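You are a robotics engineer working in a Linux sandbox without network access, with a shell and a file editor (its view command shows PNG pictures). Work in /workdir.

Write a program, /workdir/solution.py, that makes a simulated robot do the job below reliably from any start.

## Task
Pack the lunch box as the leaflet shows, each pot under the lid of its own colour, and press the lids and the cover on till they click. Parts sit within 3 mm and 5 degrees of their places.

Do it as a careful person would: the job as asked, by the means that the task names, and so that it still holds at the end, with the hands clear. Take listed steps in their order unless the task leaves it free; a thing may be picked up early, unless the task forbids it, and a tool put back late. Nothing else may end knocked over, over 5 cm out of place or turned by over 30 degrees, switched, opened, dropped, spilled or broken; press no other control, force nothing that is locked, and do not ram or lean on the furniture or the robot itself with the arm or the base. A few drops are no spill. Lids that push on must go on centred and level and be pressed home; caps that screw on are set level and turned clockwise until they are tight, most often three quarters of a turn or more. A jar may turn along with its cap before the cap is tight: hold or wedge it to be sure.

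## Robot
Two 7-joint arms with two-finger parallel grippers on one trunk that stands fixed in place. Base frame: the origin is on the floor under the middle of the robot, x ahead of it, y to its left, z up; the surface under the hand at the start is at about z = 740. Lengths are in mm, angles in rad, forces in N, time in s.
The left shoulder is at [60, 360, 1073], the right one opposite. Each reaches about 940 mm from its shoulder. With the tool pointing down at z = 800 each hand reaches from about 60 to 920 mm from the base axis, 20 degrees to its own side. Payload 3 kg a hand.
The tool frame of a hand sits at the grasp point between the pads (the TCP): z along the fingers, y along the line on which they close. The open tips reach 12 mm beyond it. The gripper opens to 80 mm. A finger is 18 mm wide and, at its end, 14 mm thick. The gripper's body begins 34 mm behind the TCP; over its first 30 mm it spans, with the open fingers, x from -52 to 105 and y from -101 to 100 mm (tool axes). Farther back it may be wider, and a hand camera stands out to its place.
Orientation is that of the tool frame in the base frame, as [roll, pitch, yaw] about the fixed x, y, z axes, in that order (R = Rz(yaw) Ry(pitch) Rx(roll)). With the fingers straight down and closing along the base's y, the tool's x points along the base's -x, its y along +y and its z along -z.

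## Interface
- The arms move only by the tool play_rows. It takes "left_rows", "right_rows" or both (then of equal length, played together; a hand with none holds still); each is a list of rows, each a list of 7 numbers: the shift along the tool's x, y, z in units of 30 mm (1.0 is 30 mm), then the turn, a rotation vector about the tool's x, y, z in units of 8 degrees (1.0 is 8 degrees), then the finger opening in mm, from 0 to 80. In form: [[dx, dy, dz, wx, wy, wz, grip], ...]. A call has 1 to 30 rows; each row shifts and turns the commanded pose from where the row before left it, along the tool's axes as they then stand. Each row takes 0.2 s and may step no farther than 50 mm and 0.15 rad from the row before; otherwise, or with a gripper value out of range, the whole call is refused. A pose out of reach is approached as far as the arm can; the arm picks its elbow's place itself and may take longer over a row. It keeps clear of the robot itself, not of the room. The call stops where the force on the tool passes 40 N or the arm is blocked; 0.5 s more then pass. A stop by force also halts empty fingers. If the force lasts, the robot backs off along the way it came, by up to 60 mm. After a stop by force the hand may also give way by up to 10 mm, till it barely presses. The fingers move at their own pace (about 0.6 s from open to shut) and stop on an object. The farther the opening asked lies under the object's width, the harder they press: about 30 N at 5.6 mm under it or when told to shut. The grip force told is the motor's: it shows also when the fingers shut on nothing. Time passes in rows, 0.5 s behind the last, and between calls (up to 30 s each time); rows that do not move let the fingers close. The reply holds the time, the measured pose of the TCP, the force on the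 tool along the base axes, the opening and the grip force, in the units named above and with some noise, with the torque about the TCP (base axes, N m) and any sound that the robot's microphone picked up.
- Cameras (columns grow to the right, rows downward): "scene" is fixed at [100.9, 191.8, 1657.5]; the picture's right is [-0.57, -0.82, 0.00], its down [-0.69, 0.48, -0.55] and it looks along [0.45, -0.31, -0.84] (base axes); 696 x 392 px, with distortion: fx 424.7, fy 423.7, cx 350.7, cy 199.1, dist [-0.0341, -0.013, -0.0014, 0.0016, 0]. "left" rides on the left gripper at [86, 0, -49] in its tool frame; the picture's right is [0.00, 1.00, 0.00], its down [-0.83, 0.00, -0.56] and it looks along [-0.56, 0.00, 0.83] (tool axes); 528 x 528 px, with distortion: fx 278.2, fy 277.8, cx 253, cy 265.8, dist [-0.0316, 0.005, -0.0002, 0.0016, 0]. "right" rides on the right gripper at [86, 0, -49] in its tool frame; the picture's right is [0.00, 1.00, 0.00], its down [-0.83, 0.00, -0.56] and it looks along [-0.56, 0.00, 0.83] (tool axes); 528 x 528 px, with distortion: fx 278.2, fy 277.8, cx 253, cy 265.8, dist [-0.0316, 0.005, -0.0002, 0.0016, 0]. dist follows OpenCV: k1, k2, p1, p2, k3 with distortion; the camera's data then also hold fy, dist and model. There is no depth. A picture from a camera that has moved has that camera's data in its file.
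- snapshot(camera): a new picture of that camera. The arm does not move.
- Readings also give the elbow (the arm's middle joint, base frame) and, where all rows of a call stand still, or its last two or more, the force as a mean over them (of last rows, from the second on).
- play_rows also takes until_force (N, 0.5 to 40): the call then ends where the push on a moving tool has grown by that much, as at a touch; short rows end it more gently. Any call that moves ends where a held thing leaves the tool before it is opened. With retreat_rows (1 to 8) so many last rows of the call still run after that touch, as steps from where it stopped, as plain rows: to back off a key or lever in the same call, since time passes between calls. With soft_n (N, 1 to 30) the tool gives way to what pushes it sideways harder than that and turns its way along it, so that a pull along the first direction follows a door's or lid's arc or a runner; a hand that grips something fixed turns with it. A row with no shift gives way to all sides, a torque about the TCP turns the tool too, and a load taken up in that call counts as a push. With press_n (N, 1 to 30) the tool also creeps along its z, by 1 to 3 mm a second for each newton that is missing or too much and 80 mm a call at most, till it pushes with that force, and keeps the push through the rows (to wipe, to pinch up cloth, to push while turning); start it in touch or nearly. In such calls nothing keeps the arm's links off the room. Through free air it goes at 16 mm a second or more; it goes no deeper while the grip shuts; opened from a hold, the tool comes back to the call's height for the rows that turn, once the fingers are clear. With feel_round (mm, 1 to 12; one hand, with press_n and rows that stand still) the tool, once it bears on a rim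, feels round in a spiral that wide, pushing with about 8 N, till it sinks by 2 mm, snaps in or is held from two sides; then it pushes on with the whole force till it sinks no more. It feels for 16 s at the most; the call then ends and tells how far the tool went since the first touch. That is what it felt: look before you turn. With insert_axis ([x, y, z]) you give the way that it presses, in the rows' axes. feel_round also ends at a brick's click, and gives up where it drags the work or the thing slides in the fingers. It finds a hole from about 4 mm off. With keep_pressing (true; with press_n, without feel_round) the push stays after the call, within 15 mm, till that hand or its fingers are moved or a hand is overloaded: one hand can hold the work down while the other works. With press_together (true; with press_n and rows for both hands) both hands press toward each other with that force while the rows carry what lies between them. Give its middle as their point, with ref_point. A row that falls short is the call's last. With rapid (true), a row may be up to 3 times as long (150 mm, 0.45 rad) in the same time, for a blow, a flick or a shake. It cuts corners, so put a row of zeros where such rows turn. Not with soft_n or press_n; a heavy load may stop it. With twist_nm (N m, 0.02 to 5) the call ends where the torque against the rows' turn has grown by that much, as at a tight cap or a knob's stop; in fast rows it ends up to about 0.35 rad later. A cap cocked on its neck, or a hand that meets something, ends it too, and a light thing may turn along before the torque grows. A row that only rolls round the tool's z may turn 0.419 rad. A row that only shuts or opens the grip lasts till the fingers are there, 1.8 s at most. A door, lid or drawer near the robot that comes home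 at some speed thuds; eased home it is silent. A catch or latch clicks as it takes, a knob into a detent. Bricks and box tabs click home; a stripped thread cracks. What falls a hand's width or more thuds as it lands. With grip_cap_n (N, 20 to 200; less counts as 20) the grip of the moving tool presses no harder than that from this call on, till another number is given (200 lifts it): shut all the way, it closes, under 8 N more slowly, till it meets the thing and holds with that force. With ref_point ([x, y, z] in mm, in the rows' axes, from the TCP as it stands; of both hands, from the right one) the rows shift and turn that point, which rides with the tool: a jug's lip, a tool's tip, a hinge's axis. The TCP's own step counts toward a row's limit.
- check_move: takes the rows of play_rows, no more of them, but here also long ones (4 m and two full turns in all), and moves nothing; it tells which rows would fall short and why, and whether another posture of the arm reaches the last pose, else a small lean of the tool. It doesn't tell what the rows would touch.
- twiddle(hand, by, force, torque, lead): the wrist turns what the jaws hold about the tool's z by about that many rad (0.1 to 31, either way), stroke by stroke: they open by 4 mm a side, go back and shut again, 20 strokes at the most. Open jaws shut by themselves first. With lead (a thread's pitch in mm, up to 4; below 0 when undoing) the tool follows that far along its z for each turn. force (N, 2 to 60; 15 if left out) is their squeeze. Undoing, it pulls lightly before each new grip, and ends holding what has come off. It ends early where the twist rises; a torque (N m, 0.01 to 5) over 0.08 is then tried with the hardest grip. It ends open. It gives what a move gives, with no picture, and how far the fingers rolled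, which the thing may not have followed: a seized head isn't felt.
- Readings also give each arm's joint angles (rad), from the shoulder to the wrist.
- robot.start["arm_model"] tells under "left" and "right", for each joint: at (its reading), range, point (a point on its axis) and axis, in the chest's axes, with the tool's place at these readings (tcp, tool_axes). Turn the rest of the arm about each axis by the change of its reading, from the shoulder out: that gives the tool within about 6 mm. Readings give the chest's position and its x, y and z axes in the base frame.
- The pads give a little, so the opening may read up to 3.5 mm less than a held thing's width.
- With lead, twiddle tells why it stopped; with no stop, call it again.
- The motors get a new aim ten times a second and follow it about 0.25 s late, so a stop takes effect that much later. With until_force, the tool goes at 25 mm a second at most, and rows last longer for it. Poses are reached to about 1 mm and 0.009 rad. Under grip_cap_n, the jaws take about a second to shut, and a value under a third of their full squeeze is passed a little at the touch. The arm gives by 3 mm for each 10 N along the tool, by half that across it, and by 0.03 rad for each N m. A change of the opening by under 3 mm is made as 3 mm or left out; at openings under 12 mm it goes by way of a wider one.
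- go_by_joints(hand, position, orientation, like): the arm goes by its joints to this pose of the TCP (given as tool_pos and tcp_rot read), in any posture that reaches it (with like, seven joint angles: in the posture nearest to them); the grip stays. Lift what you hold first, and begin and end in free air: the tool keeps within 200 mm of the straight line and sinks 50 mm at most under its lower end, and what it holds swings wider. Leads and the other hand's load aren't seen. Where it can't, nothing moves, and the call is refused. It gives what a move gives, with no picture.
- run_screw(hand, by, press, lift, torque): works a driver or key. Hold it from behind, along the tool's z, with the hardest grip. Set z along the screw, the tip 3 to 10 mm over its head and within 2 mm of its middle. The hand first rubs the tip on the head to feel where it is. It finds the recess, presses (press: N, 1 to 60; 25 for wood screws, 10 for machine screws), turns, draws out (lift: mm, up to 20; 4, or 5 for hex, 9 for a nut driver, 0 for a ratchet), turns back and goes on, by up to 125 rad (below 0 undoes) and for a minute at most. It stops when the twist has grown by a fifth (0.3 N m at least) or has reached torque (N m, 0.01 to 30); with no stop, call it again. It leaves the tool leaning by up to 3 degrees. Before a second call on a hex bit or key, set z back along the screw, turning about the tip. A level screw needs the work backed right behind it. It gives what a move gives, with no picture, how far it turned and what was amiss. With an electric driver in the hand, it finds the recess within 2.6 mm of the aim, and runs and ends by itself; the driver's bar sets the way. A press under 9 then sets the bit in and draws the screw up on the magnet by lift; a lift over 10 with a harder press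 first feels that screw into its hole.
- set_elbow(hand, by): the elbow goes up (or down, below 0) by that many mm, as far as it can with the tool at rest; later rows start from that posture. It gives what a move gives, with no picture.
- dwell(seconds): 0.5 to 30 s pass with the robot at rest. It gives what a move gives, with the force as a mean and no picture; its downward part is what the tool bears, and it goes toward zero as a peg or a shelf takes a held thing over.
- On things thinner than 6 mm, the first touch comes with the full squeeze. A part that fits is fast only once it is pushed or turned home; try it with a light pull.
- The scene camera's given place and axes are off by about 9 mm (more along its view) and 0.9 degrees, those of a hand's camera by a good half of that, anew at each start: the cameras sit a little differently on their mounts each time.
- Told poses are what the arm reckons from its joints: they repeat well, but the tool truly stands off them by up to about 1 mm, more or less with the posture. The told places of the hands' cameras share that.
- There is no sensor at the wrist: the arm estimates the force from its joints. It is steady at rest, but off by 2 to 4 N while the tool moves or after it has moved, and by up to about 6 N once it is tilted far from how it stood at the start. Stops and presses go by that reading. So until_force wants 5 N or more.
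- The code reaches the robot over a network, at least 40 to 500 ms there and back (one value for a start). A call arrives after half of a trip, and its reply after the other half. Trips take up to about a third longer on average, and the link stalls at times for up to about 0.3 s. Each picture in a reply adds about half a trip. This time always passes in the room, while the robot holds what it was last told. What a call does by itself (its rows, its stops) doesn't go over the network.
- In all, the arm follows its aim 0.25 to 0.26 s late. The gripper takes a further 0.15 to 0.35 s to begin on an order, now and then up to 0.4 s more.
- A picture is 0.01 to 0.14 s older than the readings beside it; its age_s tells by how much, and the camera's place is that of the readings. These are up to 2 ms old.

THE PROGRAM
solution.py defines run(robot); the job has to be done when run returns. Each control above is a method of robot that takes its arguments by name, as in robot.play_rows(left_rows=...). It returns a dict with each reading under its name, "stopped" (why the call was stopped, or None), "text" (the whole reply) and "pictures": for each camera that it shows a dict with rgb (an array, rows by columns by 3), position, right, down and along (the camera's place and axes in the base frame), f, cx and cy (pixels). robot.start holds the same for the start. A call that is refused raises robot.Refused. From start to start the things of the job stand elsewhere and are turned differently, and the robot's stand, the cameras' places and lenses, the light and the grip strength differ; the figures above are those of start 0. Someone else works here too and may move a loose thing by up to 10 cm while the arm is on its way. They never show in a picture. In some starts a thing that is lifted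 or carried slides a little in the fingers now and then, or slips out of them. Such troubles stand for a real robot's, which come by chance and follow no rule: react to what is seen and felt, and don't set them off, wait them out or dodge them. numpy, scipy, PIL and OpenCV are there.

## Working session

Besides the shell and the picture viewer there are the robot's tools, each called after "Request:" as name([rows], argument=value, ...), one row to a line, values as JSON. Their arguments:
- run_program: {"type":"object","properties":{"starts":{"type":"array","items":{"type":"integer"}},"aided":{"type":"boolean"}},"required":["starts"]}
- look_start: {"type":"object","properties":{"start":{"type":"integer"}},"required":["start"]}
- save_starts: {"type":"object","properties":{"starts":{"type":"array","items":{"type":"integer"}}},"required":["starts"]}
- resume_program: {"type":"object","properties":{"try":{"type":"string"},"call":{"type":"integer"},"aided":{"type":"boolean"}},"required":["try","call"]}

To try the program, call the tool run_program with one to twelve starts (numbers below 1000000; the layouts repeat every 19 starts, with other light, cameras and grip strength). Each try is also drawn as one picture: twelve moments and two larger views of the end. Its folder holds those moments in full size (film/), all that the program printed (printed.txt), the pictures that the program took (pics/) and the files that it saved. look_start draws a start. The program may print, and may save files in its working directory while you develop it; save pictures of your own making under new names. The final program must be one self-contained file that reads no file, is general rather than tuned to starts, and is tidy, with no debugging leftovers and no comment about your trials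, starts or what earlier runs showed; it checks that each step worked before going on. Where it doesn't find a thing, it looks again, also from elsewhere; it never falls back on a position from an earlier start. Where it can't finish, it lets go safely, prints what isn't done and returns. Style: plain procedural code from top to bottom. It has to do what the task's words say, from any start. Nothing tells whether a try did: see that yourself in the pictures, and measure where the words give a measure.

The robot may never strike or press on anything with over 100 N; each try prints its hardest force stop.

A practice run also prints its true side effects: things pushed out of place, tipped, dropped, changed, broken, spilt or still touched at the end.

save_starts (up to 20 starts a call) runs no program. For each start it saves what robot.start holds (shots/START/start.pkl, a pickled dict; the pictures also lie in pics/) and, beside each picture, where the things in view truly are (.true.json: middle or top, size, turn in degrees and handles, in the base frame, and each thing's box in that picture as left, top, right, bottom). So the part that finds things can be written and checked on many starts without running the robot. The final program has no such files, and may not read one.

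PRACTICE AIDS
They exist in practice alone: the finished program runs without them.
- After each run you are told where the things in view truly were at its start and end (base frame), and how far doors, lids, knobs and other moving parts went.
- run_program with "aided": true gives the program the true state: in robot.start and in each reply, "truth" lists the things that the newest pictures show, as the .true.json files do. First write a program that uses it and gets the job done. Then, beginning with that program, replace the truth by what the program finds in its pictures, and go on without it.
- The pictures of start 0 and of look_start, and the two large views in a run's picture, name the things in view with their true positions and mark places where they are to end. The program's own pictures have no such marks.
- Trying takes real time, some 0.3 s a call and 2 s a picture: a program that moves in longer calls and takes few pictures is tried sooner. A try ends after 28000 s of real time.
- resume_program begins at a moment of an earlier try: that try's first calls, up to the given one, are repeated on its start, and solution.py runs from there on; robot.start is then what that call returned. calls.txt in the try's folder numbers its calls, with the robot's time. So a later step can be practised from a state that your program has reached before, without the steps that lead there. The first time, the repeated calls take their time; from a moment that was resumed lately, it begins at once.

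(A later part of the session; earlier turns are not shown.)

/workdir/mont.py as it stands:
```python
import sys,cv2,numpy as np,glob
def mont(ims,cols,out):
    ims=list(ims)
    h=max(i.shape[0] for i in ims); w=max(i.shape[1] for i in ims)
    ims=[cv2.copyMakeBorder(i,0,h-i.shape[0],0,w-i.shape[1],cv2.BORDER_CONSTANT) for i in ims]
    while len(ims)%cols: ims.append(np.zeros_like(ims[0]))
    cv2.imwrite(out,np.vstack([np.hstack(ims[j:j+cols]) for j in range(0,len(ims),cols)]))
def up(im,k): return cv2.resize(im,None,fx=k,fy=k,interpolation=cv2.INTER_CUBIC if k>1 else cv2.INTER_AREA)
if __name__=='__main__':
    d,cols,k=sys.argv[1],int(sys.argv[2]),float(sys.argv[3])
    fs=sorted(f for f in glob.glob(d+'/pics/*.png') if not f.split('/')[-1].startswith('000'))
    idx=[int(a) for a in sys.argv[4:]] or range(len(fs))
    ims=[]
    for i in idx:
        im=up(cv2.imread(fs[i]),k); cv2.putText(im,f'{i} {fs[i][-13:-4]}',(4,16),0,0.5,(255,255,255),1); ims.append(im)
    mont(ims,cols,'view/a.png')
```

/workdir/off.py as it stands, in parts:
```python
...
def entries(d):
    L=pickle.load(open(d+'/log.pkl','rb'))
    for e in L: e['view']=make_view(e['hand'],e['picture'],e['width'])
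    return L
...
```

```bash
cd /workdir && cat src/1_head.py src/2_motion.py src/3_vision.py
```

```text
"""Pack the lunch box as its leaflet shows: dividers, pots, lids, ice pack, spoon, cover.

Lengths are in mm and angles in degrees.  A pose is a 4 x 4 matrix in the base frame.  A thing's own frame
sits in the middle of its underside, with x along its length.
"""
from functools import lru_cache
from types import SimpleNamespace

import cv2
import numpy as np
from scipy.optimize import least_squares
from scipy.spatial import ConvexHull
from scipy.spatial.transform import Rotation

TABLE = 740.0
HANDS = ("right", "left")
SHOULDER = {"right": np.array([60.0, -360.0, 1073.0]), "left": np.array([60.0, 360.0, 1073.0])}
WRIST_TURN = {"right": (-108.0, 198.0), "left": (-198.0, 108.0)}   # hand's yaw against the arm's bearing
PARKED = {"right": (380.0, -600.0), "left": (380.0, 560.0)}
HIGH = 1020.0                                                       # above everything on the table
TIP = 12.0                                                          # finger tips beyond the grasp point
CAMERA = np.array([86.0, 0.0, -48.7])                               # nominal place in the tool frame
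COLOURS = ("red", "yellow", "green", "blue")

W = SimpleNamespace()                                               # all that is known about robot and table


class Trouble(Exception):
    """A step that cannot be carried through."""


# ---------------------------------------------------------------- poses and solids

def frame(x=0.0, y=0.0, z=0.0, yaw=0.0, pitch=0.0, roll=0.0):
    T = np.eye(4)
    T[:3, :3] = Rotation.from_euler("xyz", [roll, pitch, yaw], degrees=True).as_matrix()
    T[:3, 3] = x, y, z
    return T


def hand_pose(x, y, z, yaw, lean=0.0):
    """Fingers down; the camera looks along the yaw, and a positive lean makes it look more steeply down."""
    return frame(x, y, z, yaw) @ frame(pitch=180.0 + lean)


def shifted(T, dx=0.0, dy=0.0, dz=0.0):
    return frame(dx, dy, dz) @ T


def at_height(T, z):
    return shifted(T, dz=z - T[2, 3])


def apply(T, points):
    return np.asarray(points, float) @ T[:3, :3].T + T[:3, 3]


def inverse(T):
    return np.linalg.inv(T)


def wrap(angle, period=360.0):
    return (angle + period / 2) % period - period / 2


def heading(T):
    return np.degrees(np.arctan2(-T[0, 1], T[1, 1]))


def slant(T):
    return np.degrees(np.arccos(min(1.0, abs(T[2, 2]))))


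def gap(A, B):
    return np.linalg.norm(A[:2, 3] - B[:2, 3])


def solid(points):
    points = np.asarray(points, float)
    return SimpleNamespace(points=points, faces=np.unique(ConvexHull(points).equations.round(6), axis=0))


def block(xs, ys, zs):
    return solid([(x, y, z) for x in xs for y in ys for z in zs])


def rounded(length, width, radius, levels, x=0.0):
    """A block with round corners; levels are pairs of a height and of how far the side is set in there."""
    points = []
    for z, inset in levels:
        for k, (sx, sy) in enumerate(((1, 1), (-1, 1), (-1, -1), (1, -1))):
            for a in np.radians(np.linspace(0, 90, 4) + 90 * k):
                r = max(radius - inset, 0.1)
                points.append((x + sx * (length / 2 - inset - r) + r * np.cos(a),
                               sy * (width / 2 - inset - r) + r * np.sin(a), z))
    return solid(points)


def turned(levels, x=0.0, stretch=1.0):
    """A round body; levels are pairs of a height and a radius."""
    angles = np.radians(np.arange(0, 360, 9))
    return solid([(x + stretch * r * np.cos(a), r * np.sin(a), z) for z, r in levels for a in angles])


# ---------------------------------------------------------------- the kit and the leaflet's plan

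def part(colour, outline, size, seat=None, hold=None, fit=None, rest=0.0, period=180.0, body=None):
    """outline: the solids of that colour; seat: the place in the box; rest: how high above the table it waits;
    period: the turn after which it looks the same (0 for round things)."""
    return SimpleNamespace(colour=colour, outline=outline, body=body or outline, size=size, seat=seat, hold=hold,
                           fit=fit, rest=rest, period=period)


def hold(width, tips, slack, x=0.0):
    """The width between the pads, the height of their tips on the thing and how much they open to let it go."""
    return SimpleNamespace(width=width, tips=tips, slack=slack, x=x)


def way_in(entry, stop, play):
    """Heights in the box of a thing's underside: where it may first touch and where it is let go; its play there."""
    return SimpleNamespace(entry=entry, stop=stop, play=play)


FLOOR, RIM, FLANGE, CROSS, PARTITION, POCKET = 4.0, 26.0, 17.5, -26.4, 38.9, 65.4
CELLS = {"red": (-59.4, 31.0), "yellow": (6.6, 31.0), "green": (-59.4, -31.0), "blue": (6.6, -31.0)}
HANDLE = rounded(70, 14, 2.5, [(41, 0), (55.2, 0), (57, 1.8)])
KIT = {
    "box": part("teal", [block((-97, 97), (-66.5, 66.5), (15.5, FLANGE)),
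                         rounded(187, 126, 5, [(2, 2), (4, 0), (24.8, 0), (RIM, 1.2)])],
                (194, 133, RIM), period=360.0,
                body=[block((-93.5, 93.5), (60, 63), (0, RIM)), block((-93.5, 93.5), (-63, -60), (0, RIM)),
                      block((90.5, 93.5), (-63, 63), (0, RIM)), block((-93.5, -90.5), (-63, 63), (0, RIM)),
                      block((37.6, 40.2), (-63, 63), (0, RIM))]),
    "white divider": part("white", [block((-63.5, 63.5), (-2, 2), (0, 32))], (127, 4, 32),
                          frame(CROSS, 0, FLOOR), hold(4, 18, 10), way_in(RIM, FLOOR, 0.8), rest=4.0),
    "orange divider": part("orange", [block((-59.5, 59.5), (-2, 2), (0, 32))], (119, 4, 32),
                           frame(CROSS, 0, FLOOR, 90), hold(4, 18, 10, x=15), way_in(36, FLOOR, 0.8), rest=4.0),
}
for _colour in COLOURS:
    KIT[_colour + " pot"] = part(_colour, [turned([(0, 24.0), (37, 24.4), (40, 24.4), (42, 23.0)])], (49, 49, 42),
                                 frame(*CELLS[_colour], FLOOR), hold(49, 33.5, 6), way_in(36, FLOOR, 1.5), period=0.0)
for _colour in COLOURS:
    KIT[_colour + " lid"] = part(_colour, [turned([(0, 27.7), (11, 27.7), (12, 26.8)])], (55.5, 55.5, 12),
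                                 frame(*CELLS[_colour], FLOOR + 33), hold(55.5, 2, 5), way_in(46, 40, 1.2), period=0.0)
KIT["ice pack"] = part("ice", [rounded(116, 47, 4, [(0, 4), (1.2, 1.2), (4, 0), (30, 0), (32.8, 1.2), (34, 4)])],
                       (116, 47, 34), frame(POCKET, 0, FLOOR, 90), hold(47, 27, 3), way_in(RIM, 11, 1.2))
KIT["spoon"] = part("white", [rounded(66, 12, 2, [(0, 1.2), (1.2, 0), (10.8, 0), (12, 1.2)], x=-17),
                              turned([(2.5, 8), (5, 11.5), (10, 14.5)], x=31, stretch=1.3)],
                    (100, 29, 12), frame(POCKET, 0, FLOOR + 28, 90), hold(12, 6.5, 6, x=-3), way_in(38, 32, 1.2), period=360.0)
KIT["cover"] = part("teal", [HANDLE], (194, 133, 57), frame(0, 0, FLANGE), hold(14, 44, 14), way_in(RIM, 21, 1.0),
                    body=[HANDLE, block((-97, 97), (-66.5, 66.5), (0, 41))])
RACK = 12.0                                                         # top of the block in which the dividers wait
STEPS = list(KIT)[1:]


# ---------------------------------------------------------------- moving the arms

def measured(hand):
    """The tool's pose as last read, in the frame that the hand camera's places are told in."""
    T = np.eye(4)
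    T[:3, :3] = Rotation.from_euler("xyz", W.reply[hand + "_tcp_rot"]).as_matrix()
    T[:3, 3] = W.reply[hand + "_tool_pos"] - W.reading_offset[hand]
    return T


def opening(hand):
    return W.reply[hand + "_gripper_width"]


def stretch(hand, T):
    """How far the wrist is from the shoulder with the tool at this pose; the arm is straight at 719."""
    flange = T[:3, 3] - 207 * T[:3, 2] - SHOULDER[hand]
    outward = flange - T[:3, 2] * (flange @ T[:3, 2])
    return np.linalg.norm(flange - 88 * outward / np.linalg.norm(outward))


def bearing(hand, T):
    x, y = T[:2, 3] - SHOULDER[hand][:2]
    return np.degrees(np.arctan2(y, x))


def wrist_turn(hand, T):
    middle = np.mean(WRIST_TURN[hand])
    return middle + wrap(heading(T) - bearing(hand, T) - middle)


def in_reach(hand, T, longest=707.0):
    low, high = WRIST_TURN[hand]
    return 230 < stretch(hand, T) < longest and low + slant(T) / 3 < wrist_turn(hand, T) < high - slant(T) / 3


def drawn_in(hand, T, longest=698.0):
    """The pose, moved towards the shoulder as far as it takes to be within reach."""
    inward = SHOULDER[hand][:2] - T[:2, 3]
    while stretch(hand, T) > longest:
        T = shifted(T, *(inward / np.linalg.norm(inward)))
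    return T


def between(hand, A, B, step=30.0):
    """Poses from A to B along a straight line; the hand turns the way round that its wrist allows."""
    yaw = wrist_turn(hand, B) + bearing(hand, B) - wrist_turn(hand, A) - bearing(hand, A)
    tilt = Rotation.from_matrix((frame(yaw=yaw) @ A)[:3, :3].T @ B[:3, :3]).as_rotvec()
    turn = abs(np.radians(yaw)) + np.linalg.norm(tilt)
    count = max(1, int(np.ceil(max(np.linalg.norm(B[:3, 3] - A[:3, 3]) / step, turn / 0.14))))
    longest = max(700.0, stretch(hand, A), stretch(hand, B)) + 2
    poses = []
    for t in np.arange(1, count + 1) / count:
        T = frame(yaw=t * yaw) @ A
        T[:3, :3] = T[:3, :3] @ Rotation.from_rotvec(t * tilt).as_matrix()
        T[:3, 3] = (1 - t) * A[:3, 3] + t * B[:3, 3]
        poses.append(drawn_in(hand, T, longest))
    return poses


def play(hand, poses, **options):
    """Lead the hand through the poses; tells whether it got through without a stop."""
    for first in range(0, len(poses), 30):
        rows = []
        for T in poses[first:first + 30]:
            step = inverse(W.aim[hand]) @ T
            turn = np.degrees(Rotation.from_matrix(step[:3, :3]).as_rotvec())
            rows.append([float(v) for v in (*(step[:3, 3] / 30), *(turn / 8), W.grip[hand])])
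            W.aim[hand] = T
        W.reply = W.robot.play_rows(**{hand + "_rows": rows}, **options)
        W.snapped |= "snap" in W.reply["text"] or "click" in W.reply["text"]
        lag = np.linalg.norm(measured(hand)[:3, 3] - W.aim[hand][:3, 3])
        if W.reply["stopped"] or (lag > 4 and not options):
            W.aim[hand] = measured(hand)
            return False
    return True


def move(hand, *targets, step=30.0, **options):
    poses = [W.aim[hand]]
    for T in targets:
        poses += between(hand, poses[-1], T, step)
    return play(hand, poses[1:] + poses[-1:], **options)


def lower(hand, z, force=7.0, step=3.0):
    """Sink straight down to a height, or till something bears the hand; tells whether it got there."""
    drop = measured(hand)[2, 3] - z
    count = max(1, int(np.ceil(drop / step)))
    return play(hand, [shifted(W.aim[hand], dz=-drop * (k + 1) / count) for k in range(count)], until_force=force)


def rise(hand, by, step=8.0):
    return move(hand, shifted(W.aim[hand], dz=by), step=step)


def line_up(hand, goal, within, point=np.eye(4), above=10.0):
    """Come down to a pose so that a point of the tool is off by no more than `within`; False at a touch.

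    The joints stop a little off their aims each time, so the tool bobs up and down till it stops well.
    """
    aim, wanted = goal, goal @ point
    if not move(hand, shifted(aim, dz=above), step=8, until_force=8):
        return False
    for _ in range(10):
        if not play(hand, [shifted(aim, dz=dz) for dz in (4, 2, 0, 0)], until_force=8):
            return False
        reached = measured(hand) @ point
        shift, turn = wanted[:2, 3] - reached[:2, 3], wrap(heading(wanted) - heading(reached))
        if np.linalg.norm(shift) < within and abs(turn) < 0.8 * within:
            break
        aim = frame(*(wanted[:2, 3] + 0.6 * shift), 0, 0.6 * turn) @ frame(*-wanted[:2, 3]) @ aim
    return True


def set_grip(hand, width):
    W.grip[hand] = float(np.clip(width, 0, 80))
    play(hand, [W.aim[hand]] * 3)


def park(hand):
    home = hand_pose(*PARKED[hand], HIGH, 0)
    if gap(W.aim[hand], home) > 20:
        move(hand, drawn_in(hand, at_height(W.aim[hand], HIGH)), home)


def take_turn(hand):
    """One arm works at a time; the other one waits out of the way."""
    park("left" if hand == "right" else "right")


# ---------------------------------------------------------------- pictures

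def snapshot(hand):
    view = make_view(hand, W.robot.snapshot(camera=hand)["pictures"][hand], opening(hand))
    W.reading_offset[hand] += 0.5 * (measured(hand)[:3, 3] - view.tool[:3, 3])
    return view


def make_view(hand, picture, width):
    told = np.eye(4)
    u, _, v = np.linalg.svd(np.column_stack([picture["right"], picture["down"], picture["along"]]))
    told[:3, :3], told[:3, 3] = u @ v, picture["position"]
    lens = np.array([[picture["f"], 0, picture["cx"]], [0, picture.get("fy", picture["f"]), picture["cy"]], [0, 0, 1]])
    return SimpleNamespace(hand=hand, told=told, lens=lens, dist=np.array(picture.get("dist", [0.0] * 5), float),
                           rgb=picture["rgb"], tool=told @ inverse(NOMINAL_MOUNT), opening=width)


NOMINAL_MOUNT = frame(*CAMERA, 90, 0, -34.2)


def camera(view, mount=None):
    return view.told @ (W.mount[view.hand] if mount is None else mount)


def project(view, points, mount=None):
    """Pixels of points; those that are not ahead of the camera land far outside the picture."""
    q = apply(inverse(camera(view, mount)), points)
    depth = np.maximum(q[..., 2], 0.6 * np.hypot(q[..., 0], q[..., 1]) + 1e-6)
    x, y = q[..., 0] / depth, q[..., 1] / depth
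    k1, k2, p1, p2, k3 = view.dist
    r = x * x + y * y
    g = 1 + r * (k1 + r * (k2 + r * k3))
    return np.stack([view.lens[0, 0] * (x * g + 2 * p1 * x * y + p2 * (r + 2 * x * x)) + view.lens[0, 2],
                     view.lens[1, 1] * (y * g + p1 * (r + 2 * y * y) + 2 * p2 * x * y) + view.lens[1, 2]], -1)


def on_plane(view, pixels, z):
    flat = cv2.undistortPoints(np.array(pixels, float).reshape(-1, 1, 2), view.lens, view.dist)[:, 0]
    eye = camera(view)
    rays = np.column_stack([flat, np.ones(len(flat))]) @ eye[:3, :3].T
    return eye[:3, 3] + rays * ((z - eye[2, 3]) / np.minimum(rays[:, 2], -0.05))[:, None]


def square(size):
    return np.ones((size, size), np.uint8)


def band(x, low, high, soft):
    return np.clip(np.minimum(x - low, high - x) / soft + 0.5, 0, 1)


HUES = {"teal": (155, 31, 20, 0.1), "ice": (194, 18, 12, 0.12), "blue": (232, 26, 8, 0.22), "green": (102, 32, 16, 0.4),
        "red": (0, 17, 8, 0.4), "yellow": (46, 13, 4, 0.63), "orange": (20, 10, 4, 0.66)}   # hue, spread, blur, paleness


def likeness(view, rgb, colour):
    """How well pixels match a colour, from 0 to 1: one answer for each way in which that colour may show."""
    balanced = rgb.astype(np.float32) * W.balance[view.hand] / 255
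    h, s, v = np.moveaxis(cv2.cvtColor(balanced, cv2.COLOR_RGB2HSV), -1, 0)
    pale = band(s, -1, 0.32, 0.1)
    if colour in ("white", "table"):
        wood = band(h, 24, 46, 2) * band(s, 0.36, 0.66, 0.02)
        mat = band(h, 60, 94, 6) * band(s, 0.17, 0.36, 0.04)
        return [pale * (1 - mat) * band(v, 0.4, 9, 0.1) if colour == "white" else np.maximum(wood, mat) * (v > 0.15)]
    middle, spread, soft, faint = HUES[colour]
    hue = band(wrap(h - middle), -spread, spread, soft)
    if colour == "yellow":                                           # in glare it pales, but towards lemon
        s = s + 0.012 * (h - 44)
    pure = hue * band(s, faint, 9, 0.1)
    return [pure, np.maximum(hue, pale)] if colour in ("ice", "blue") else [pure]   # the wood's glow turns blue grey


def white_balance(views):
    """Gains that give the table's wood its usual hue."""
    pixels = np.concatenate([view.rgb[:330:4, ::4].reshape(-1, 3) for view in views]).astype(np.float32)
    h, s, _ = cv2.cvtColor(pixels[None] / 255, cv2.COLOR_RGB2HSV)[0].T
    wood = pixels[(h > 20) & (h < 50) & (s > 0.28) & (s < 0.65)]
    return np.array([1.225, 1.0, 0.662], np.float32) / np.median(wood / wood[:, 1:2], axis=0)


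def sample(image, pixels):
    pixels = pixels.astype(np.float32)
    return cv2.remap(image, pixels[..., 0], pixels[..., 1], cv2.INTER_LINEAR)


def in_picture(view, pixels):
    rows, columns = view.rgb.shape[:2]
    return (pixels > 5).all(-1) & (pixels[..., 0] < columns - 6) & (pixels[..., 1] < rows - 50)


# ---------------------------------------------------------------- fitting the outlines of things

def fingers(width, margin=1.5):
    """The fingers as solids in the tool frame."""
    solids = []
    for side in (1, -1):
        sections = ((TIP + margin, 0, 14), (-6, 0, 14), (-36, 0, 28))
        for pair in (sections[:2], sections[1:]):
            solids.append(solid([(x * (10 + margin), side * (width / 2 + y), z) for z, inner, outer in pair
                                 for x in (-1, 1) for y in (inner - margin, outer + margin)]))
    return solids


def crosses(eye, points, T, shape, far):
    """Whether the sight line to each point meets a convex solid before the share `far` of its length."""
    back = inverse(T)
    eye = apply(back, eye)
    start = shape.faces[:, :3] @ eye + shape.faces[:, 3]
    slope = (apply(back, points) - eye) @ shape.faces[:, :3].T
    t = -start / np.where(abs(slope) < 1e-9, 1e-9, slope)
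    enter = np.where(slope < 0, t, 0).max(1)
    return enter < np.minimum(np.where(slope >= 0, t, np.inf).min(1), far)


def hidden(view, points, ignore=()):
    """Whether points lie behind the fingers or behind other things."""
    eye = camera(view)[:3, 3]
    screens = [(view.tool, shape) for shape in fingers(view.opening)]
    for name, T in W.things.items():
        if name not in ignore:
            screens += [(T, shape) for shape in KIT[name].body]
    if W.held and W.held.hand == view.hand and W.held.name not in ignore:
        screens += [(view.tool @ W.held.pose, shape) for shape in KIT[W.held.name].body]
    return np.any([crosses(eye, points, T, shape, 0.99) for T, shape in screens], axis=0)


def outline(view, name, T, spacing=3.0):
    """Points on the visible outline of a thing, in its own frame, and the way the outline runs there."""
    eye = camera(view)
    shapes = KIT[name].outline
    if KIT[name].rest and name not in W.packed and not (W.held and W.held.name == name):
        shapes = [solid(np.maximum(shape.points, (-np.inf, -np.inf, RACK - KIT[name].rest))) for shape in shapes]
    alike = [(W.things[other], shape) for other in W.packed for shape in KIT[other].outline
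             if other != name and KIT[other].colour == KIT[name].colour]
    points, runs = [np.zeros((0, 3))], [np.zeros((0, 3))]
    for shape in shapes:
        q = apply(inverse(eye) @ T, shape.points)
        if q[:, 2].min() < 10:
            continue
        flat = view.lens[0, 0] * q[:, :2] / q[:, 2:]
        a = cv2.convexHull(flat.astype(np.float32), returnPoints=False)[:, 0]
        b = np.roll(a, -1)
        ends = np.concatenate([[0], np.cumsum(np.linalg.norm(flat[b] - flat[a], axis=1))])
        along = np.arange(spacing / 2, min(ends[-1], 6000), spacing)
        k = np.searchsorted(ends, along) - 1
        t = (along - ends[k]) / (ends[k + 1] - ends[k])
        t = t * q[a[k], 2] / (t * q[a[k], 2] + (1 - t) * q[b[k], 2])
        run = shape.points[b[k]] - shape.points[a[k]]
        p = shape.points[a[k]] + run * t[:, None]
        keep = in_picture(view, project(view, apply(T, p)))
        if name in W.packed and name.endswith("pot"):                # its foot is lost in the dark of the box
            keep &= p[:, 2] > 30
        for pose, other in [(T, other) for other in shapes if other is not shape] + alike:
            keep &= ~crosses(eye[:3, 3], apply(T, p), pose, other, np.inf)
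        points.append(p[keep])
        runs.append((run / np.linalg.norm(run, axis=1)[:, None])[keep])
    points, runs = np.concatenate(points), np.concatenate(runs)
    keep = ~hidden(view, apply(T, points), ignore=(name, name.replace("lid", "pot")))
    return points[keep], runs[keep]


def find_edges(view, name, T, reach):
    """Search across the expected outline for the place where the thing's colour ends."""
    points, runs = outline(view, name, T)
    edges = SimpleNamespace(view=view, expected=len(points), points=points, pixels=np.zeros((0, 2)),
                            normals=np.zeros((0, 2)))
    if not len(points):
        return edges
    pixels = project(view, apply(T, points))
    tangents = project(view, apply(T, points + 0.01 * runs)) - pixels
    tangents /= np.linalg.norm(tangents, axis=1)[:, None] + 1e-12
    normals = np.column_stack([tangents[:, 1], -tangents[:, 0]])
    offsets = np.arange(-reach - 4, reach + 4.1, 0.5)
    image = view.rgb.astype(np.float32)
    profile = np.mean([sample(image, (pixels + k * tangents)[:, None] + normals[:, None] * offsets[:, None])
                       for k in (-1, 0, 1)], axis=0)
    drop = np.max([np.maximum(match[:, :-10], match[:, 3:-7]) - np.minimum(match[:, 10:], match[:, 7:-3])
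                   for match in likeness(view, profile, KIT[name].colour)], axis=0)
    drop = np.pad(drop, ((0, 0), (5, 5)))
    slope = np.pad(np.linalg.norm(profile[:, 2:] - profile[:, :-2], axis=2), ((0, 0), (1, 1)))
    peak = (slope >= np.roll(slope, 1, 1)) & (slope > np.roll(slope, -1, 1)) & (abs(offsets) <= reach)
    merit = peak * (drop > 0.4) * (slope > 5) * drop * np.sqrt(slope) * np.exp(-0.5 * (offsets / reach) ** 2)
    found = merit.max(1) > 0
    best = merit.argmax(1)[found]
    before, top, after = (slope[found][np.arange(len(best)), best + k] for k in (-1, 0, 1))
    offset = offsets[best] + 0.25 * (before - after) / np.minimum(before - 2 * top + after, -1e-6)
    edges.points, edges.normals = points[found], normals[found]
    edges.pixels = pixels[found] + normals[found] * offset[:, None]
    return edges


def misfit(edges, T, mount=None):
    return ((project(edges.view, apply(T, edges.points), mount) - edges.pixels) * edges.normals).sum(1)


def support(views, name, T, within=1.5):
    """The share of the expected outline that the pictures show, and the number of points expected."""
    found = [find_edges(view, name, T, within + 1) for view in views]
    expected = sum(edges.expected for edges in found)
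    return sum((abs(misfit(edges, T)) < within).sum() for edges in found) / max(expected, 1), expected


def fit(views, name, T, reaches=(12, 6, 3, 2), free=None):
    """Move a pose till the thing's outline lies on the edges in the pictures.

    free names the ways in which it may move, in its own frame; by default it slides and turns on its support.
    """
    free = free or (("x", "y", "yaw") if KIT[name].period else ("x", "y"))
    for reach in reaches:
        found = [find_edges(view, name, T, reach) for view in views]
        if sum(len(edges.points) for edges in found) < 12:
            break

        def errors(x):
            moved = T @ frame(**dict(zip(free, x)))
            return np.concatenate([misfit(edges, moved) + x[-1] for edges in found] + [0.1 * x[:-1], 4 * x[-1:]])

        x = least_squares(errors, np.zeros(len(free) + 1), loss="cauchy", f_scale=reach / 4, xtol=1e-3, ftol=1e-4).x
        T = T @ frame(**dict(zip(free, x)))
    return T


# ---------------------------------------------------------------- finding things

def guesses(view, name):
    """Rough poses from the patches of the thing's colour that have about its size."""
    thing = KIT[name]
    points = np.concatenate([shape.points for shape in thing.outline])
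    length, width, height = np.ptp(points, axis=0)
    contours = []
    for match in likeness(view, view.rgb, thing.colour):
        mask = cv2.morphologyEx((match > 0.5).astype(np.uint8), cv2.MORPH_CLOSE, square(5))
        contours += cv2.findContours(mask, cv2.RETR_LIST, cv2.CHAIN_APPROX_SIMPLE)[0]
    for contour in contours:
        if cv2.arcLength(contour, True) < 50:
            continue
        level = TABLE + thing.rest + points[:, 2].mean()
        spots = on_plane(view, contour[:, 0], level)[:, :2].astype(np.float32)
        (x, y), (a, b), yaw = cv2.minAreaRect(spots)
        if a < b:
            a, b, yaw = b, a, yaw + 90
        if 0.7 * length < a < 1.15 * length + 1.5 * height and 0.6 * width < b < 1.15 * width + 1.5 * height:
            for flip in ((0, 180) if name == "spoon" else (0,)):
                yield frame(x, y, TABLE + thing.rest, yaw + flip)


def box_way_round(views, T):
    """Of the two ways the box may lie, the one that has its partition where the pictures show it."""
    def contrast(pose):
        total = 0.0
        for view in views:
            lines = np.array([[(PARTITION + dx, y, RIM) for y in range(-50, 51, 5)] for dx in (-3.5, 0, 3.5)])
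            pixels = project(view, apply(pose, lines))
            if in_picture(view, pixels).all():
                before, top, after = np.median(sample(view.rgb, pixels)[..., 1], axis=1)
                total += abs(top - before) + abs(top - after)
        return total
    return max((T, T @ frame(yaw=180)), key=contrast)


def detect(views, name, within=2.0):
    """The pose of a thing on the table that the pictures support best, or None."""
    best, best_share, tried = None, 0.5, []
    for view in views:
        for T in guesses(view, name):
            if any(gap(T, old) < 5 and abs(wrap(heading(T) - heading(old), KIT[name].period or 1)) < 5 for old in tried):
                continue
            T = fit([view], name, T, (12, 6, 3))
            if support([view], name, T)[0] > 0.45:
                T = fit(views, name, T, (5, 3))
                share, expected = support(views, name, T, within)
                tried.append(T)
                if share > best_share and expected > 40:
                    best, best_share = T, share
    if name == "box" and best is not None:
        best = box_way_round(views, best)
    return best


def fit_mount(hand, views, T, reaches, turning):
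    """Fit the camera's seat on the hand, its shift alone or its turn too, together with the box's pose."""
    for reach in reaches:
        found = [find_edges(view, "box", T, reach) for view in views]

        def changed(x):
            return W.mount[hand] @ frame(*x[:3], *(turning * x[3:6])), T @ frame(x[6], x[7], turning * x[8], x[9])

        def errors(x):
            mount, pose = changed(x)
            return np.concatenate([misfit(edges, pose, mount) + x[10] for edges in found]
                                  + [0.1 * x[:3], x[3:6], 4 * x[8:9], 4 * x[10:]])

        x = least_squares(errors, np.zeros(11), loss="soft_l1", f_scale=reach / 6, xtol=1e-4, ftol=1e-5).x
        W.mount[hand], T = changed(x)
    return at_height(T, TABLE)


def calibrate(hand, far, close, box):
    """Calibrate a hand camera on the box; tells whether the close views agree.

    The last word on the camera's place goes to the views with the fingers straight down, as they are at work.
    """
    W.mount[hand] = np.eye(4)
    box = fit_mount(hand, far + close, box, (14, 7, 4, 2, 2), turning=True)
    W.things["box"] = fit_mount(hand, [view for view in close if slant(view.tool) < 5], box, (3, 2), turning=False)
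    return all(support([view], "box", W.things["box"], 2.5)[0] > 0.6 for view in close)
```

```bash
cd /workdir && cat src/4_room.py src/5_looking.py src/6_planning.py
```

```text
# ---------------------------------------------------------------- room for the hand

CELL, CORNER, TALL = 6.0, np.array([150.0, -850.0]), 250.0
GRID = CORNER + CELL * np.moveaxis(np.mgrid[:170, :250], 0, -1)


def paint(image, spots, value):
    cv2.fillConvexPoly(image, cv2.convexHull(np.round(spots).astype(np.int32)), float(value))


def map_clutter(views):
    """How high other things may stand: space is free where a picture sees the table or the kit through it."""
    masks = []
    for view in views:
        table = (likeness(view, cv2.GaussianBlur(view.rgb, (3, 3), 0), "table")[0] > 0.5).astype(np.uint8)
        kit = np.zeros_like(table)
        for name, T in W.things.items():
            corners = np.concatenate([shape.points for shape in KIT[name].body + KIT[name].outline])
            paint(kit, project(view, apply(T, corners)), 1)
        _, labels, stats, _ = cv2.connectedComponentsWithStats(table | cv2.dilate(kit, square(9)), connectivity=4)
        clear = ((labels > 0) & (stats[labels, cv2.CC_STAT_AREA] > 5000)).astype(np.uint8)
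        masks.append(cv2.erode(cv2.dilate(clear, square(5)), square(9)))
    heights = np.zeros(GRID.shape[:2], np.float32)
    standing = np.ones(heights.shape, bool)
    for z in range(0, 120, 8):
        points = np.column_stack([GRID[standing], np.full(standing.sum(), TABLE + z)])
        seen, free = np.zeros((2, len(points)), bool)
        for view, mask in zip(views, masks):
            pixels = project(view, points)
            inside = in_picture(view, pixels)
            columns, rows = pixels[inside].round().astype(int).T
            free[inside] |= mask[rows, columns] > 0
            seen |= inside & ~hidden(view, points, ignore=KIT)
        standing[standing] = seen & ~free
        heights[standing] = z + 8
    heights[heights > 110] = TALL
    x = GRID[..., 0]
    front = np.where((heights == TALL) & (x > 740), x, 2000).min(0)  # at the back stand leaflets, leaning away
    front = cv2.erode(front[None], np.ones((1, 21), np.uint8))
    slope = np.where((front > 770) & (x >= front), (x - front + CELL) / np.tan(np.radians(23)), TALL)
    return np.minimum(heights, slope).astype(np.float32)


def height_map(ignore=()):
    """The heights of the clutter and of the kit above the table, with a margin all round."""
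    heights = W.clutter.copy()
    for name, T in W.things.items():
        for shape in KIT[name].body if name not in ignore else ():
            layer, points = np.zeros_like(heights), apply(T, shape.points)
            paint(layer, ((points[:, :2] - CORNER) / CELL)[:, ::-1], points[:, 2].max() - TABLE)
            heights = np.maximum(heights, layer)
    return cv2.dilate(heights, square(3))


def sheet(xs, ys, z):
    """Points that cover a rectangle."""
    spans = [np.linspace(low, high, int((high - low) / 9) + 2) for low, high in (xs, ys)]
    return np.array([(x, y, z) for x in spans[0] for y in spans[1]])


HAND_BODY = np.concatenate([sheet((-19, 19), (-101, 101), -36), sheet((-26, 26), (-101, 101), -70),
                            sheet((-31, 31), (-101, 101), -110), sheet((-46, 46), (-46, 46), -112),
                            sheet((-46, 46), (-46, 46), -170), sheet((-56, -32), (-14, 14), -46),
                            sheet((70, 108), (-14, 14), -50)])


@lru_cache(None)
def finger_points(width):
    """The tips and knuckles of the fingers in the tool frame."""
    finger = np.concatenate([sheet((-9, 9), (0, 14), TIP), sheet((-10, 10), (10, 27), -20)]) + (0, width / 2, 0)
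    return np.concatenate([finger, finger * (1, -1, 1)])


def headroom(heights, points):
    """For each point, how far it is above what stands there; a bare table leaves all the room needed."""
    rows, columns = np.clip(((points[:, :2] - CORNER) / CELL).round().astype(int), 0, np.array(heights.shape) - 1).T
    below = heights[rows, columns]
    return np.where(below > 0, points[:, 2] - TABLE - below, 999.0)


def awkwardness(hand, T, width, maps):
    """How much speaks against working with the tool at this pose; with no width the fingers are sure of room."""
    if not in_reach(hand, T):
        return np.inf
    cost = 0.05 * max(0, stretch(hand, T) - 640) + 0.01 * abs(wrist_turn(hand, T) - np.mean(WRIST_TURN[hand]))
    cost += 0.5 * slant(T) + 80 * sum(gap(T, old) < 15 and np.linalg.norm((T - old)[:3, :3]) < 0.5 for old in W.failed)
    for heights, weight in zip(maps, (1.0, 0.1)):
        cost += weight * 8 * np.clip(4 - headroom(heights, apply(T, HAND_BODY)).min(), 0, 25)
        if width:
            cost += weight * 6 * np.clip(3 - headroom(heights, apply(T, finger_points(width))).min(), 0, 10)
    return cost


def room_maps(name):
    heights = height_map(ignore=(name,))
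    return heights, cv2.dilate(heights, square(5))


def travel(hand, target):
    """Up, across and down, no higher than it takes to clear everything."""
    points = [HAND_BODY, finger_points(W.grip[hand])]
    if W.held and W.held.hand == hand:
        length, width, _ = KIT[W.held.name].size
        points.append(apply(W.held.pose, sheet((-length / 2, length / 2), (-width / 2, width / 2), 0)))
    points, heights, start = np.concatenate(points), np.maximum(height_map(), 35), W.aim[hand]
    level = max(start[2, 3], target[2, 3])
    for T in between(hand, start, target, 12):
        level = max(level, min(HIGH, T[2, 3] + 22 - headroom(heights, apply(T, points)).min()))
    legs = (drawn_in(hand, at_height(start, level)), drawn_in(hand, at_height(target, level)), target)
    return all(move(hand, T) for T in legs)
# ---------------------------------------------------------------- looking round

SURVEY = {"left": ((540, 200, 25), (740, 400, 15), (760, 200, 15), (760, -30, 15)),          # x, y and lean
          "right": ((520, -700, 25), (540, -450, 25), (760, -450, 15), (760, -170, 15), (540, -130, 25))}


def survey(shift=(0, 0)):
    """Pictures of the whole table from above."""
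    views = []
    for hand, spots in SURVEY.items():
        take_turn(hand)
        move(hand, drawn_in(hand, at_height(W.aim[hand], HIGH)))
        for x, y, lean in spots:
            move(hand, drawn_in(hand, hand_pose(x + shift[0], y + shift[1], HIGH, 0, lean)))
            views.append(snapshot(hand))
    return views


def circle_box(hand):
    """Pictures of the box from all sides."""
    take_turn(hand)
    box, views = W.things["box"], []
    for turn, lean in ((-90, 0), (-90, 28), (0, 0), (90, 0), (90, 28), (180, 0)):
        yaw = bearing(hand, box) + (turn if hand == "right" else -turn)
        pose = frame(*box[:2, 3], TABLE + 120, yaw) @ hand_pose(1.6 * lean, 0, -lean / 3, 0, lean)
        travel(hand, drawn_in(hand, pose))
        views.append(snapshot(hand))
    return views


def get_bearings():
    """Find the box, calibrate both hand cameras on it, then find the parts and map what else is there."""
    for shift in ((0, 0), (-50, 60), (30, -70), (-80, -40)):
        W.things = {}
        views = survey(shift)
        W.balance = {hand: white_balance([view for view in views if view.hand == hand]) for hand in HANDS}
        box = detect([view for view in views if view.hand == "right"], "box", within=4)
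        if box is None:
            continue
        W.things["box"], W.clutter = box, map_clutter(views)
        close = {hand: circle_box(hand) for hand in HANDS}
        if all(calibrate(hand, [view for view in views if view.hand == hand], close[hand], box) for hand in HANDS):
            break
    else:
        raise Trouble("the box was not found")
    for name in STEPS:
        T = detect(views, name)
        if T is not None:
            W.things[name] = T
    W.clutter = map_clutter(views + close["right"] + close["left"])


def move_box(T):
    """Note a new pose of the box; what is packed goes with it."""
    change = T @ inverse(W.things["box"])
    for name in ["box"] + W.packed:
        W.things[name] = change @ W.things[name]


def spot(view, name):
    """Correct a thing's pose from one picture; tells whether it is there."""
    T = fit([view], name, W.things[name])
    share, expected = support([view], name, T)
    if share < 0.5 or expected < 30:
        return False
    if name == "box":
        move_box(T)
    else:
        W.things[name] = T
    return True


def search(hand, name):
    """Find a thing that is not where it was: first from above its old place, then all over the table."""
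    old, T = W.things.get(name), None
    if old is not None:
        views = []
        for turn in (0, 60):
            travel(hand, drawn_in(hand, hand_pose(*old[:2, 3], TABLE + 220, bearing(hand, old) + turn, 15)))
            views.append(snapshot(hand))
        T = detect(views, name)
    for shift in ((0, 0), (-60, 70)):
        if T is None:
            T = detect(survey(shift), name)
    if T is None:
        raise Trouble(f"the {name} was not found")
    if name == "box":
        move_box(T)
    else:
        W.things[name] = T
# ---------------------------------------------------------------- choosing how to take hold

def grasp_pose(name, side=0.0, lean=0.0):
    """The tool's pose in the frame of the thing it holds; leaning fingers hold with their lower corners."""
    grip = KIT[name].hold
    return hand_pose(grip.x, 0, grip.tips + abs(lean) / 20, side, lean) @ frame(x=np.clip(lean / 3, -6, 6), z=-TIP)


def stances(name, T, boxed):
    """The poses in which a thing is the same; in the box, round ones are held across their cell's diagonal."""
    period = KIT[name].period
    if period or not boxed:
        return [T @ frame(yaw=turn) for turn in np.arange(0, 360, period or 15)]
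    return [frame(*T[:3, 3], heading(W.things["box"]) + turn) for turn in (45, 135, 225, 315)]


def seat_of(name):
    return W.things["box"] @ KIT[name].seat


def in_box(T):
    x, y, _ = apply(inverse(W.things["box"]), T[:3, 3])
    return abs(x) < KIT["box"].size[0] / 2 and abs(y) < KIT["box"].size[1] / 2


def best_pose(hand, poses, grasp, width, maps):
    """Of some poses of a thing, the one that the hand works at most easily, with its cost."""
    costs = [awkwardness(hand, T @ grasp, width, maps) for T in poses]
    return min(costs), poses[int(np.argmin(costs))]


def best_way(name, source, places=None, leans=(0,)):
    """The hand and grasp that take a thing most easily to its seat, or to one of some places on the table."""
    maps, width, boxed, ways = room_maps(name), KIT[name].hold.width, in_box(source), []
    sources, goals = stances(name, source, boxed), places or stances(name, seat_of(name), True)
    for hand in HANDS:
        for side in (0, 180) if KIT[name].period == 360 else (0,):
            for lean in leans:
                grasp = grasp_pose(name, side, lean)
                taking, start = best_pose(hand, sources, grasp, 0 if boxed else width + 12, maps)
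                putting, goal = best_pose(hand, goals, grasp, width + 8 if places else 0, maps)
                ways.append(SimpleNamespace(kind="ferry" if places else "pack", cost=taking + putting + (hand == "left"),
                                            hand=hand, grasp=grasp, start=start, goal=goal))
    return min(ways, key=lambda way: way.cost)


def free_places(name):
    """Poses on bare table between the arms, nearest to the middle first."""
    room = CELL * cv2.distanceTransform((height_map(ignore=(name,)) == 0).astype(np.uint8), cv2.DIST_L2, 5)
    spots = GRID[::4, ::4][(room > np.hypot(*KIT[name].size[:2]) / 2 + 20)[::4, ::4]]
    spots = spots[spots[:, 0] > 400]
    nearest = np.argsort(np.linalg.norm(spots - (520, -80), axis=1))[:6]
    return [frame(x, y, TABLE, yaw) for x, y in spots[nearest] for yaw in range(0, 360, 30)]


def best_drag(name):
    """The easiest way to draw a lid nearer with the edge of a shut finger on its top."""
    maps, source, ways = room_maps(name), W.things[name], []
    radius = KIT[name].size[0] / 2
    rim = np.concatenate([frame(yaw=turn)[None, :3, 0] * radius for turn in range(0, 360, 20)])
    for course in range(120, 241, 20):
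        pull = frame(yaw=course)[:3, 0]
        track = np.concatenate([source[:3, 3] + rim + length * pull for length in range(10, 81, 10)])
        blocked = 100 * (headroom(maps[0], track).min() < 0) + abs(course - 180) / 10
        for hand in HANDS:
            for roll in (-28, -18, 18, 28):
                edge = hand_pose(0, 0, KIT[name].size[2], 0) @ frame(roll=roll) @ frame(y=np.sign(roll) * -14, z=-TIP)
                for start in stances(name, source, False):
                    grasp = inverse(start) @ frame(*10 * pull) @ start @ edge
                    cost = awkwardness(hand, start @ grasp, 0, maps)
                    if cost < 200:
                        goal = frame(*80 * pull) @ start
                        cost += blocked + awkwardness(hand, goal @ grasp, 0, maps)
                    ways.append(SimpleNamespace(kind="drag", cost=cost, hand=hand, grasp=grasp, start=start,
                                                goal=frame(*80 * pull) @ start))
    return min(ways, key=lambda way: way.cost)


def choose_way(name):
    """Straight into the box if one hand can do that with ease, else first to a place where it can."""
    way = best_way(name, W.things[name])
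    if way.cost > 25 and not KIT[name].rest:
        ferry = best_way(name, W.things[name], free_places(name), (0, 12, -12, 24, -24, 34, -31))
        ferry.cost += 15 + best_way(name, ferry.goal).cost
        way = min(way, ferry, key=lambda way: way.cost)
    if way.cost > 90 and name.endswith("lid") and not in_box(W.things[name]):
        drag = best_drag(name)
        drag.cost += 50
        way = min(way, drag, key=lambda way: way.cost)
    if not np.isfinite(way.cost):
        raise Trouble(f"the {name} is out of reach")
    return way
```

```bash
cd /workdir && cat src/7_handling.py; for k in 20 24 26 28 29 31 32 33 37; do echo -n "$k: "; grep FINAL runs/020_start$k/dev.txt; done
```

```text
# ---------------------------------------------------------------- taking and putting

NUDGES = ((0, 0, 0), (0, 0, 0), (1, 0, 0), (-1, 0, 0), (0, 1, 0), (0, -1, 0), (0, 0, 0.7), (0, 0, -0.7),
          (1, 1, 0), (-1, -1, 0), (1, -1, 0), (-1, 1, 0))            # x, y and yaw, in units of a thing's play


def depth(name):
    """How far the fingers reach down past a thing's top."""
    return KIT[name].size[2] - KIT[name].hold.tips


def approach(name, way, width):
    """Hover over a thing and look at it; tells whether it is where it was thought to be."""
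    take_turn(way.hand)
    W.things[name], W.grip[way.hand] = way.start, width
    if not travel(way.hand, shifted(way.start @ way.grasp, dz=depth(name) + 28)):
        W.failed.append(way.start @ way.grasp)
        rise(way.hand, 50)
        return False
    if spot(snapshot(way.hand), name):
        return True
    search(way.hand, name)
    return False


def take(name, way):
    """Shut the fingers on a thing; tells whether they have it."""
    hand, grip = way.hand, KIT[name].hold
    width = grip.width + (grip.slack if in_box(way.start) else 12)
    if not approach(name, way, width):
        return False
    goal = W.things[name] @ way.grasp
    if line_up(hand, shifted(goal, dz=depth(name) + 4), 0.4 if KIT[name].rest else 1.0) and lower(hand, goal[2, 3]):
        set_grip(hand, 0)
        if abs(opening(hand) + 0.7 - grip.width) < 2.5:
            pose = inverse(measured(hand)) @ W.things.pop(name)
            W.held = SimpleNamespace(name=name, hand=hand, pose=pose)
            return True
        set_grip(hand, width)
    W.failed.append(goal)
    rise(hand, 50)
    return False


def drag(name, way):
    """Bear lightly on a lid and draw it along the table."""
    hand = way.hand
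    if approach(name, way, 0.0):
        touch = W.things[name] @ way.grasp
        if not (move(hand, shifted(touch, dz=8), step=8, until_force=8) and not lower(hand, touch[2, 3] - 5, step=1.0)):
            W.failed.append(touch)
        else:
            move(hand, shifted(W.aim[hand], dz=-1.5))
            before = measured(hand)
            move(hand, shifted(W.aim[hand], *(way.goal - way.start)[:2, 3]), step=4, until_force=14)
            W.things[name] = shifted(W.things[name], *(measured(hand) - before)[:2, 3])
        rise(hand, 40)


def let_go():
    """Open the fingers a little and draw them up past the thing."""
    name, hand = W.held.name, W.held.hand
    T = measured(hand) @ W.held.pose
    W.things[name], W.held = frame(*T[:3, 3], heading(T)), None
    set_grip(hand, KIT[name].hold.width + KIT[name].hold.slack)
    rise(hand, depth(name) + 14, step=4)


def still_held(view):
    """Correct the pose of the held thing from a picture; tells whether it is still in the hand."""
    name, hand = W.held.name, W.held.hand
    if opening(hand) < KIT[name].hold.width - 3:
        W.things[name], W.held = at_height(view.tool @ W.held.pose, TABLE), None
        return False
    T = fit([view], name, view.tool @ W.held.pose, (8, 4, 2, 2))
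    W.held.pose = inverse(view.tool) @ T
    return True


def put_down(pose):
    """Set the held thing down outside the box."""
    name, hand = W.held.name, W.held.hand
    travel(hand, shifted(pose, dz=20) @ inverse(W.held.pose))
    if still_held(snapshot(hand)):
        goal = pose @ inverse(W.held.pose)
        line_up(hand, shifted(goal, dz=12), 0.4 if KIT[name].rest else 3, W.held.pose)
        lower(hand, goal[2, 3] - 2, step=1.5)
        let_go()
        W.things[name] = at_height(W.things[name], pose[2, 3])


def insert(name, way):
    """Set the held thing into its seat; tells whether it went all the way down."""
    hand, fit_in = way.hand, KIT[name].fit
    turn = frame(yaw=heading(way.goal) - heading(seat_of(name)))
    for nudge in NUDGES[:6] if name == "cover" else NUDGES:
        hover = frame(*W.things["box"][:2, 3], TABLE + 72, heading(seat_of(name) @ turn))
        travel(hand, drawn_in(hand, hover @ inverse(W.held.pose)))
        view = snapshot(hand)
        if not still_held(view):
            return False
        if name != "cover" and not spot(view, "box"):
            search(hand, "box")
            continue
        seat = seat_of(name) @ turn
        if name.endswith("lid"):
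            seat[:2, 3] = W.things[name.replace("lid", "pot")][:2, 3]
        x, y, yaw = fit_in.play * np.array(nudge)
        high, entry, stop = (at_height(seat @ frame(x, y, 0, yaw), TABLE + z) @ inverse(W.held.pose)
                             for z in (64, fit_in.entry, fit_in.stop))
        move(hand, high)
        if line_up(hand, shifted(entry, dz=2.5), 0.38 * fit_in.play, W.held.pose):
            lower(hand, stop[2, 3] - 1, step=1.0)
        dev(name, "short by", round(measured(hand)[2, 3] - stop[2, 3], 1))
        if measured(hand)[2, 3] < stop[2, 3] + 2.5:
            return True
        move(hand, high, step=6)
    return False


def centre(name):
    """Lift the held thing a little within the box and set it down again right on its place."""
    hand, now = W.held.hand, measured(W.held.hand) @ W.held.pose
    seat = min(stances(name, seat_of(name), True), key=lambda T: abs(wrap(heading(T) - heading(now))))
    goal = at_height(seat, now[2, 3]) @ inverse(W.held.pose)
    rise(hand, 3)
    line_up(hand, shifted(goal, dz=3), 0.5, W.held.pose, above=4)
    lower(hand, goal[2, 3] - 0.5, step=1.0)


def press(hand, forces):
    """Push straight down, harder each time, till the click is heard."""
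    for force in forces:
        lower(hand, measured(hand)[2, 3] - 28, force, step=1.0)
        dev("pressed to", round(measured(hand)[2, 3] - TIP - TABLE, 1), force, W.snapped)
        if W.snapped:
            return


def fasten(name):
    """Press the held lid or cover home and let it go; tells whether it clicked."""
    hand = W.held.hand
    press(hand, (26,))
    if W.snapped and name != "cover":                                # a hard push drags the pot aside
        centre(name)
    let_go()
    if not W.snapped:
        top = W.things[name] @ frame(z=KIT[name].size[2] + 10)
        move(hand, hand_pose(*top[:3, 3], heading(W.aim[hand])) @ frame(z=-TIP))
        set_grip(hand, 0)
        press(hand, (26, 36))
        rise(hand, 15)
    return W.snapped


# ---------------------------------------------------------------- the job

def look_at_box(hand):
    """A picture of the whole box from above, with its pose brought up to date."""
    take_turn(hand)
    for _ in range(3):
        W.grip[hand] = 80.0
        travel(hand, drawn_in(hand, hand_pose(*W.things["box"][:2, 3], TABLE + 105, heading(W.aim[hand]))))
        view = snapshot(hand)
        if spot(view, "box"):
            return view
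        search(hand, "box")
    raise Trouble("the box was lost from sight")


def out_of_place(view, name):
    """How far a packed thing is from its seat in a picture, in mm or degrees; None if it does not show there."""
    T = fit([view], name, W.things[name], (8, 4, 2, 2))
    share, expected = support([view], name, T)
    error = inverse(seat_of(name)) @ T
    dev("PLACED", name, error[:2, 3], "%.2f/%d" % (share, expected))
    if share < 0.4 or expected < 20:
        return None
    if not name.endswith("pot") or gap(T, W.things[name]) > 2.5:
        W.things[name] = T
    turn = wrap(heading(error), KIT[name].period) if KIT[name].period else 0.0
    return max(np.linalg.norm(error[:2, 3]), abs(turn) * 0.6)


def tidy(hand, names):
    """Look at packed things and centre those that are off their places."""
    for _ in range(2 + len(names)):
        view = look_at_box(hand)
        errors = {name: out_of_place(view, name) or 0.0 for name in names}
        name = max(errors, key=errors.get)
        if errors[name] < (3.5 if name.endswith("pot") else 1.8) or KIT[name].rest:
            return
        way = best_way(name, W.things[name])
        if take(name, way):
            centre(name)
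            let_go()
            note_packed(name)
        hand = way.hand


def note_packed(name):
    W.things[name] = at_height(W.things[name], seat_of(name)[2, 3])
    if name.endswith("lid"):
        W.things[name.replace("lid", "pot")] = at_height(W.things[name], TABLE + FLOOR)
    if name not in W.packed:
        W.packed.append(name)


def pack(name):
    """Bring one thing to its seat, with a fresh look and a fresh plan after each mishap."""
    W.failed = []
    for _ in range(10):
        if name not in W.things:
            search("right", name)
        way = choose_way(name)
        if name == "cover":
            tidy(way.hand, [colour + " lid" for colour in COLOURS] + ["spoon"])
        if way.kind == "drag":
            drag(name, way)
            continue
        if not take(name, way):
            continue
        rise(way.hand, 24, step=4)
        W.snapped = False
        if way.kind == "ferry" or not insert(name, way):
            if W.held:
                put_down(way.goal if way.kind == "ferry" else way.start)
            continue
        if not name.endswith(("lid", "cover")):
            let_go()
        elif not fasten(name):
            continue
        note_packed(name)
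        if name != "cover":
            tidy(way.hand, [name])
        return
    raise Trouble(f"the {name} could not be packed")


def run(robot):
    W.robot, W.reply, W.held, W.packed, W.failed, W.snapped = robot, robot.start, None, [], [], False
    W.reading_offset = {hand: np.zeros(3) for hand in HANDS}
    W.aim = {hand: measured(hand) for hand in HANDS}
    W.grip = {hand: 80.0 for hand in HANDS}
    W.mount = {hand: np.eye(4) for hand in HANDS}
    try:
        get_bearings()
        for name in STEPS:
            pack(name)
    except Trouble as trouble:
        print("Not done:", trouble)
    for hand in HANDS:
        park(hand)
20: FINAL wd 1.3/0/1 od 1.3/0/1 rp 1.2/0 yp 1.1/0 gp 0.6/0 bp 1.4/0 rl 1.2/0 yl 1.1/0 gl 0.6/0 bl 1.4/0 ip 1.4/0/1 ss 0.4/1/1 cc 0.0/1/1
24: FINAL wd 0.9/0/-0 od 0.9/0/-0 rp 0.5/0 yp 1.9/0 gp 2.2/0 bp 0.4/0 rl 0.5/0 yl 1.9/0 gl 2.2/0 bl 0.4/0 ip 1.2/0/-0 ss 1.2/1/-0 cc 0.0/1/-0
26: FINAL wd 0.9/0/-1 od 0.6/0/-1 rp 1.3/0 yp 0.9/0 gp 2.1/0 bp 0.6/0 rl 1.3/0 yl 0.9/0 gl 2.1/0 bl 0.6/0 ip 2.1/0/-1 ss 0.8/1/-1 cc 0.0/1/-1
28: FINAL wd 0.3/0/-0 od 0.3/0/-0 rp 1.1/0 yp 0.4/0 gp 1.1/0 bp 1.2/0 rl 1.1/0 yl 0.4/0 gl 1.1/0 bl 1.2/0 ip 1.3/0/-0 ss 1.3/1/-0 cc 0.0/1/-0
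29: FINAL wd 0.1/0/-0 od 1.1/0/1 rp 1.0/0 yp 1.2/0 gp 0.7/0 bp 1.0/0 rl 1.0/0 yl 1.2/0 gl 0.7/0 bl 1.0/0 ip 0.7/0/-0 ss 1.3/1/-0 cc 0.0/1/-0
31: FINAL wd 0.8/0/0 od 0.3/0/0 rp 1.0/0 yp 1.0/0 gp 0.7/0 bp 2.0/0 rl 1.0/0 yl 1.0/0 gl 0.7/0 bl 2.0/0 ip 2.4/0/1 ss 0.8/1/0 cc 0.0/1/0
32: FINAL wd 0.5/0/-0 od 0.5/0/-0 rp 1.1/0 yp 0.9/0 gp 1.8/0 bp 1.5/0 rl 1.1/0 yl 0.9/0 gl 1.8/0 bl 1.5/0 ip 0.8/0/-0 ss 1.2/1/-0 cc 0.0/1/-0
33: FINAL wd 0.2/0/0 od 1.0/0/0 rp 0.5/0 yp 1.8/0 gp 0.9/0 bp 0.8/0 rl 0.5/0 yl 1.8/0 gl 0.9/0 bl 0.8/0 ip 0.9/0/0 ss 0.9/1/-1 cc 0.0/1/0
37: FINAL wd 0.5/0/0 od 0.7/0/0 rp 1.5/0 yp 0.7/0 gp 1.1/0 bp 0.9/0 rl 1.5/0 yl 0.7/0 gl 1.1/0 bl 0.9/0 ip 1.5/0/-1 ss 1.1/1/0 cc 0.0/1/0
```

```bash
cd /workdir && ls runs/020_start23 runs/020_start22; cat runs/020_start23/dev.txt | tail -5; cat > t18.py <<'EOF'
from off import *
ims=[]
for d in sys.argv[1:]:
    L=entries(d)
    for i in (1,3,7,8):
        ims.append(L[i]['view'].rgb[:,:,::-1].copy())
mont(ims,4,'view/a.png')
EOF
python3 t18.py runs/020_start23 runs/020_start30
```

```text
runs/020_start22:
calls.txt
dev.txt
film
film.png
log.pkl
pics
printed.txt
solution.py
states.pkl

runs/020_start23:
calls.txt
dev.txt
film
film.png
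log.pkl
pics
printed.txt
solution.py
states.pkl
  File "solution.py", line 1206, in run
    move('right', drawn_in('right', hand_pose(*W.things['box'][:2, 3], HIGH, 0, 20))); snapshot('right'); final_truth(); park('right')
                                               ~~~~~~~~^^^^^^^
KeyError: 'box'
```

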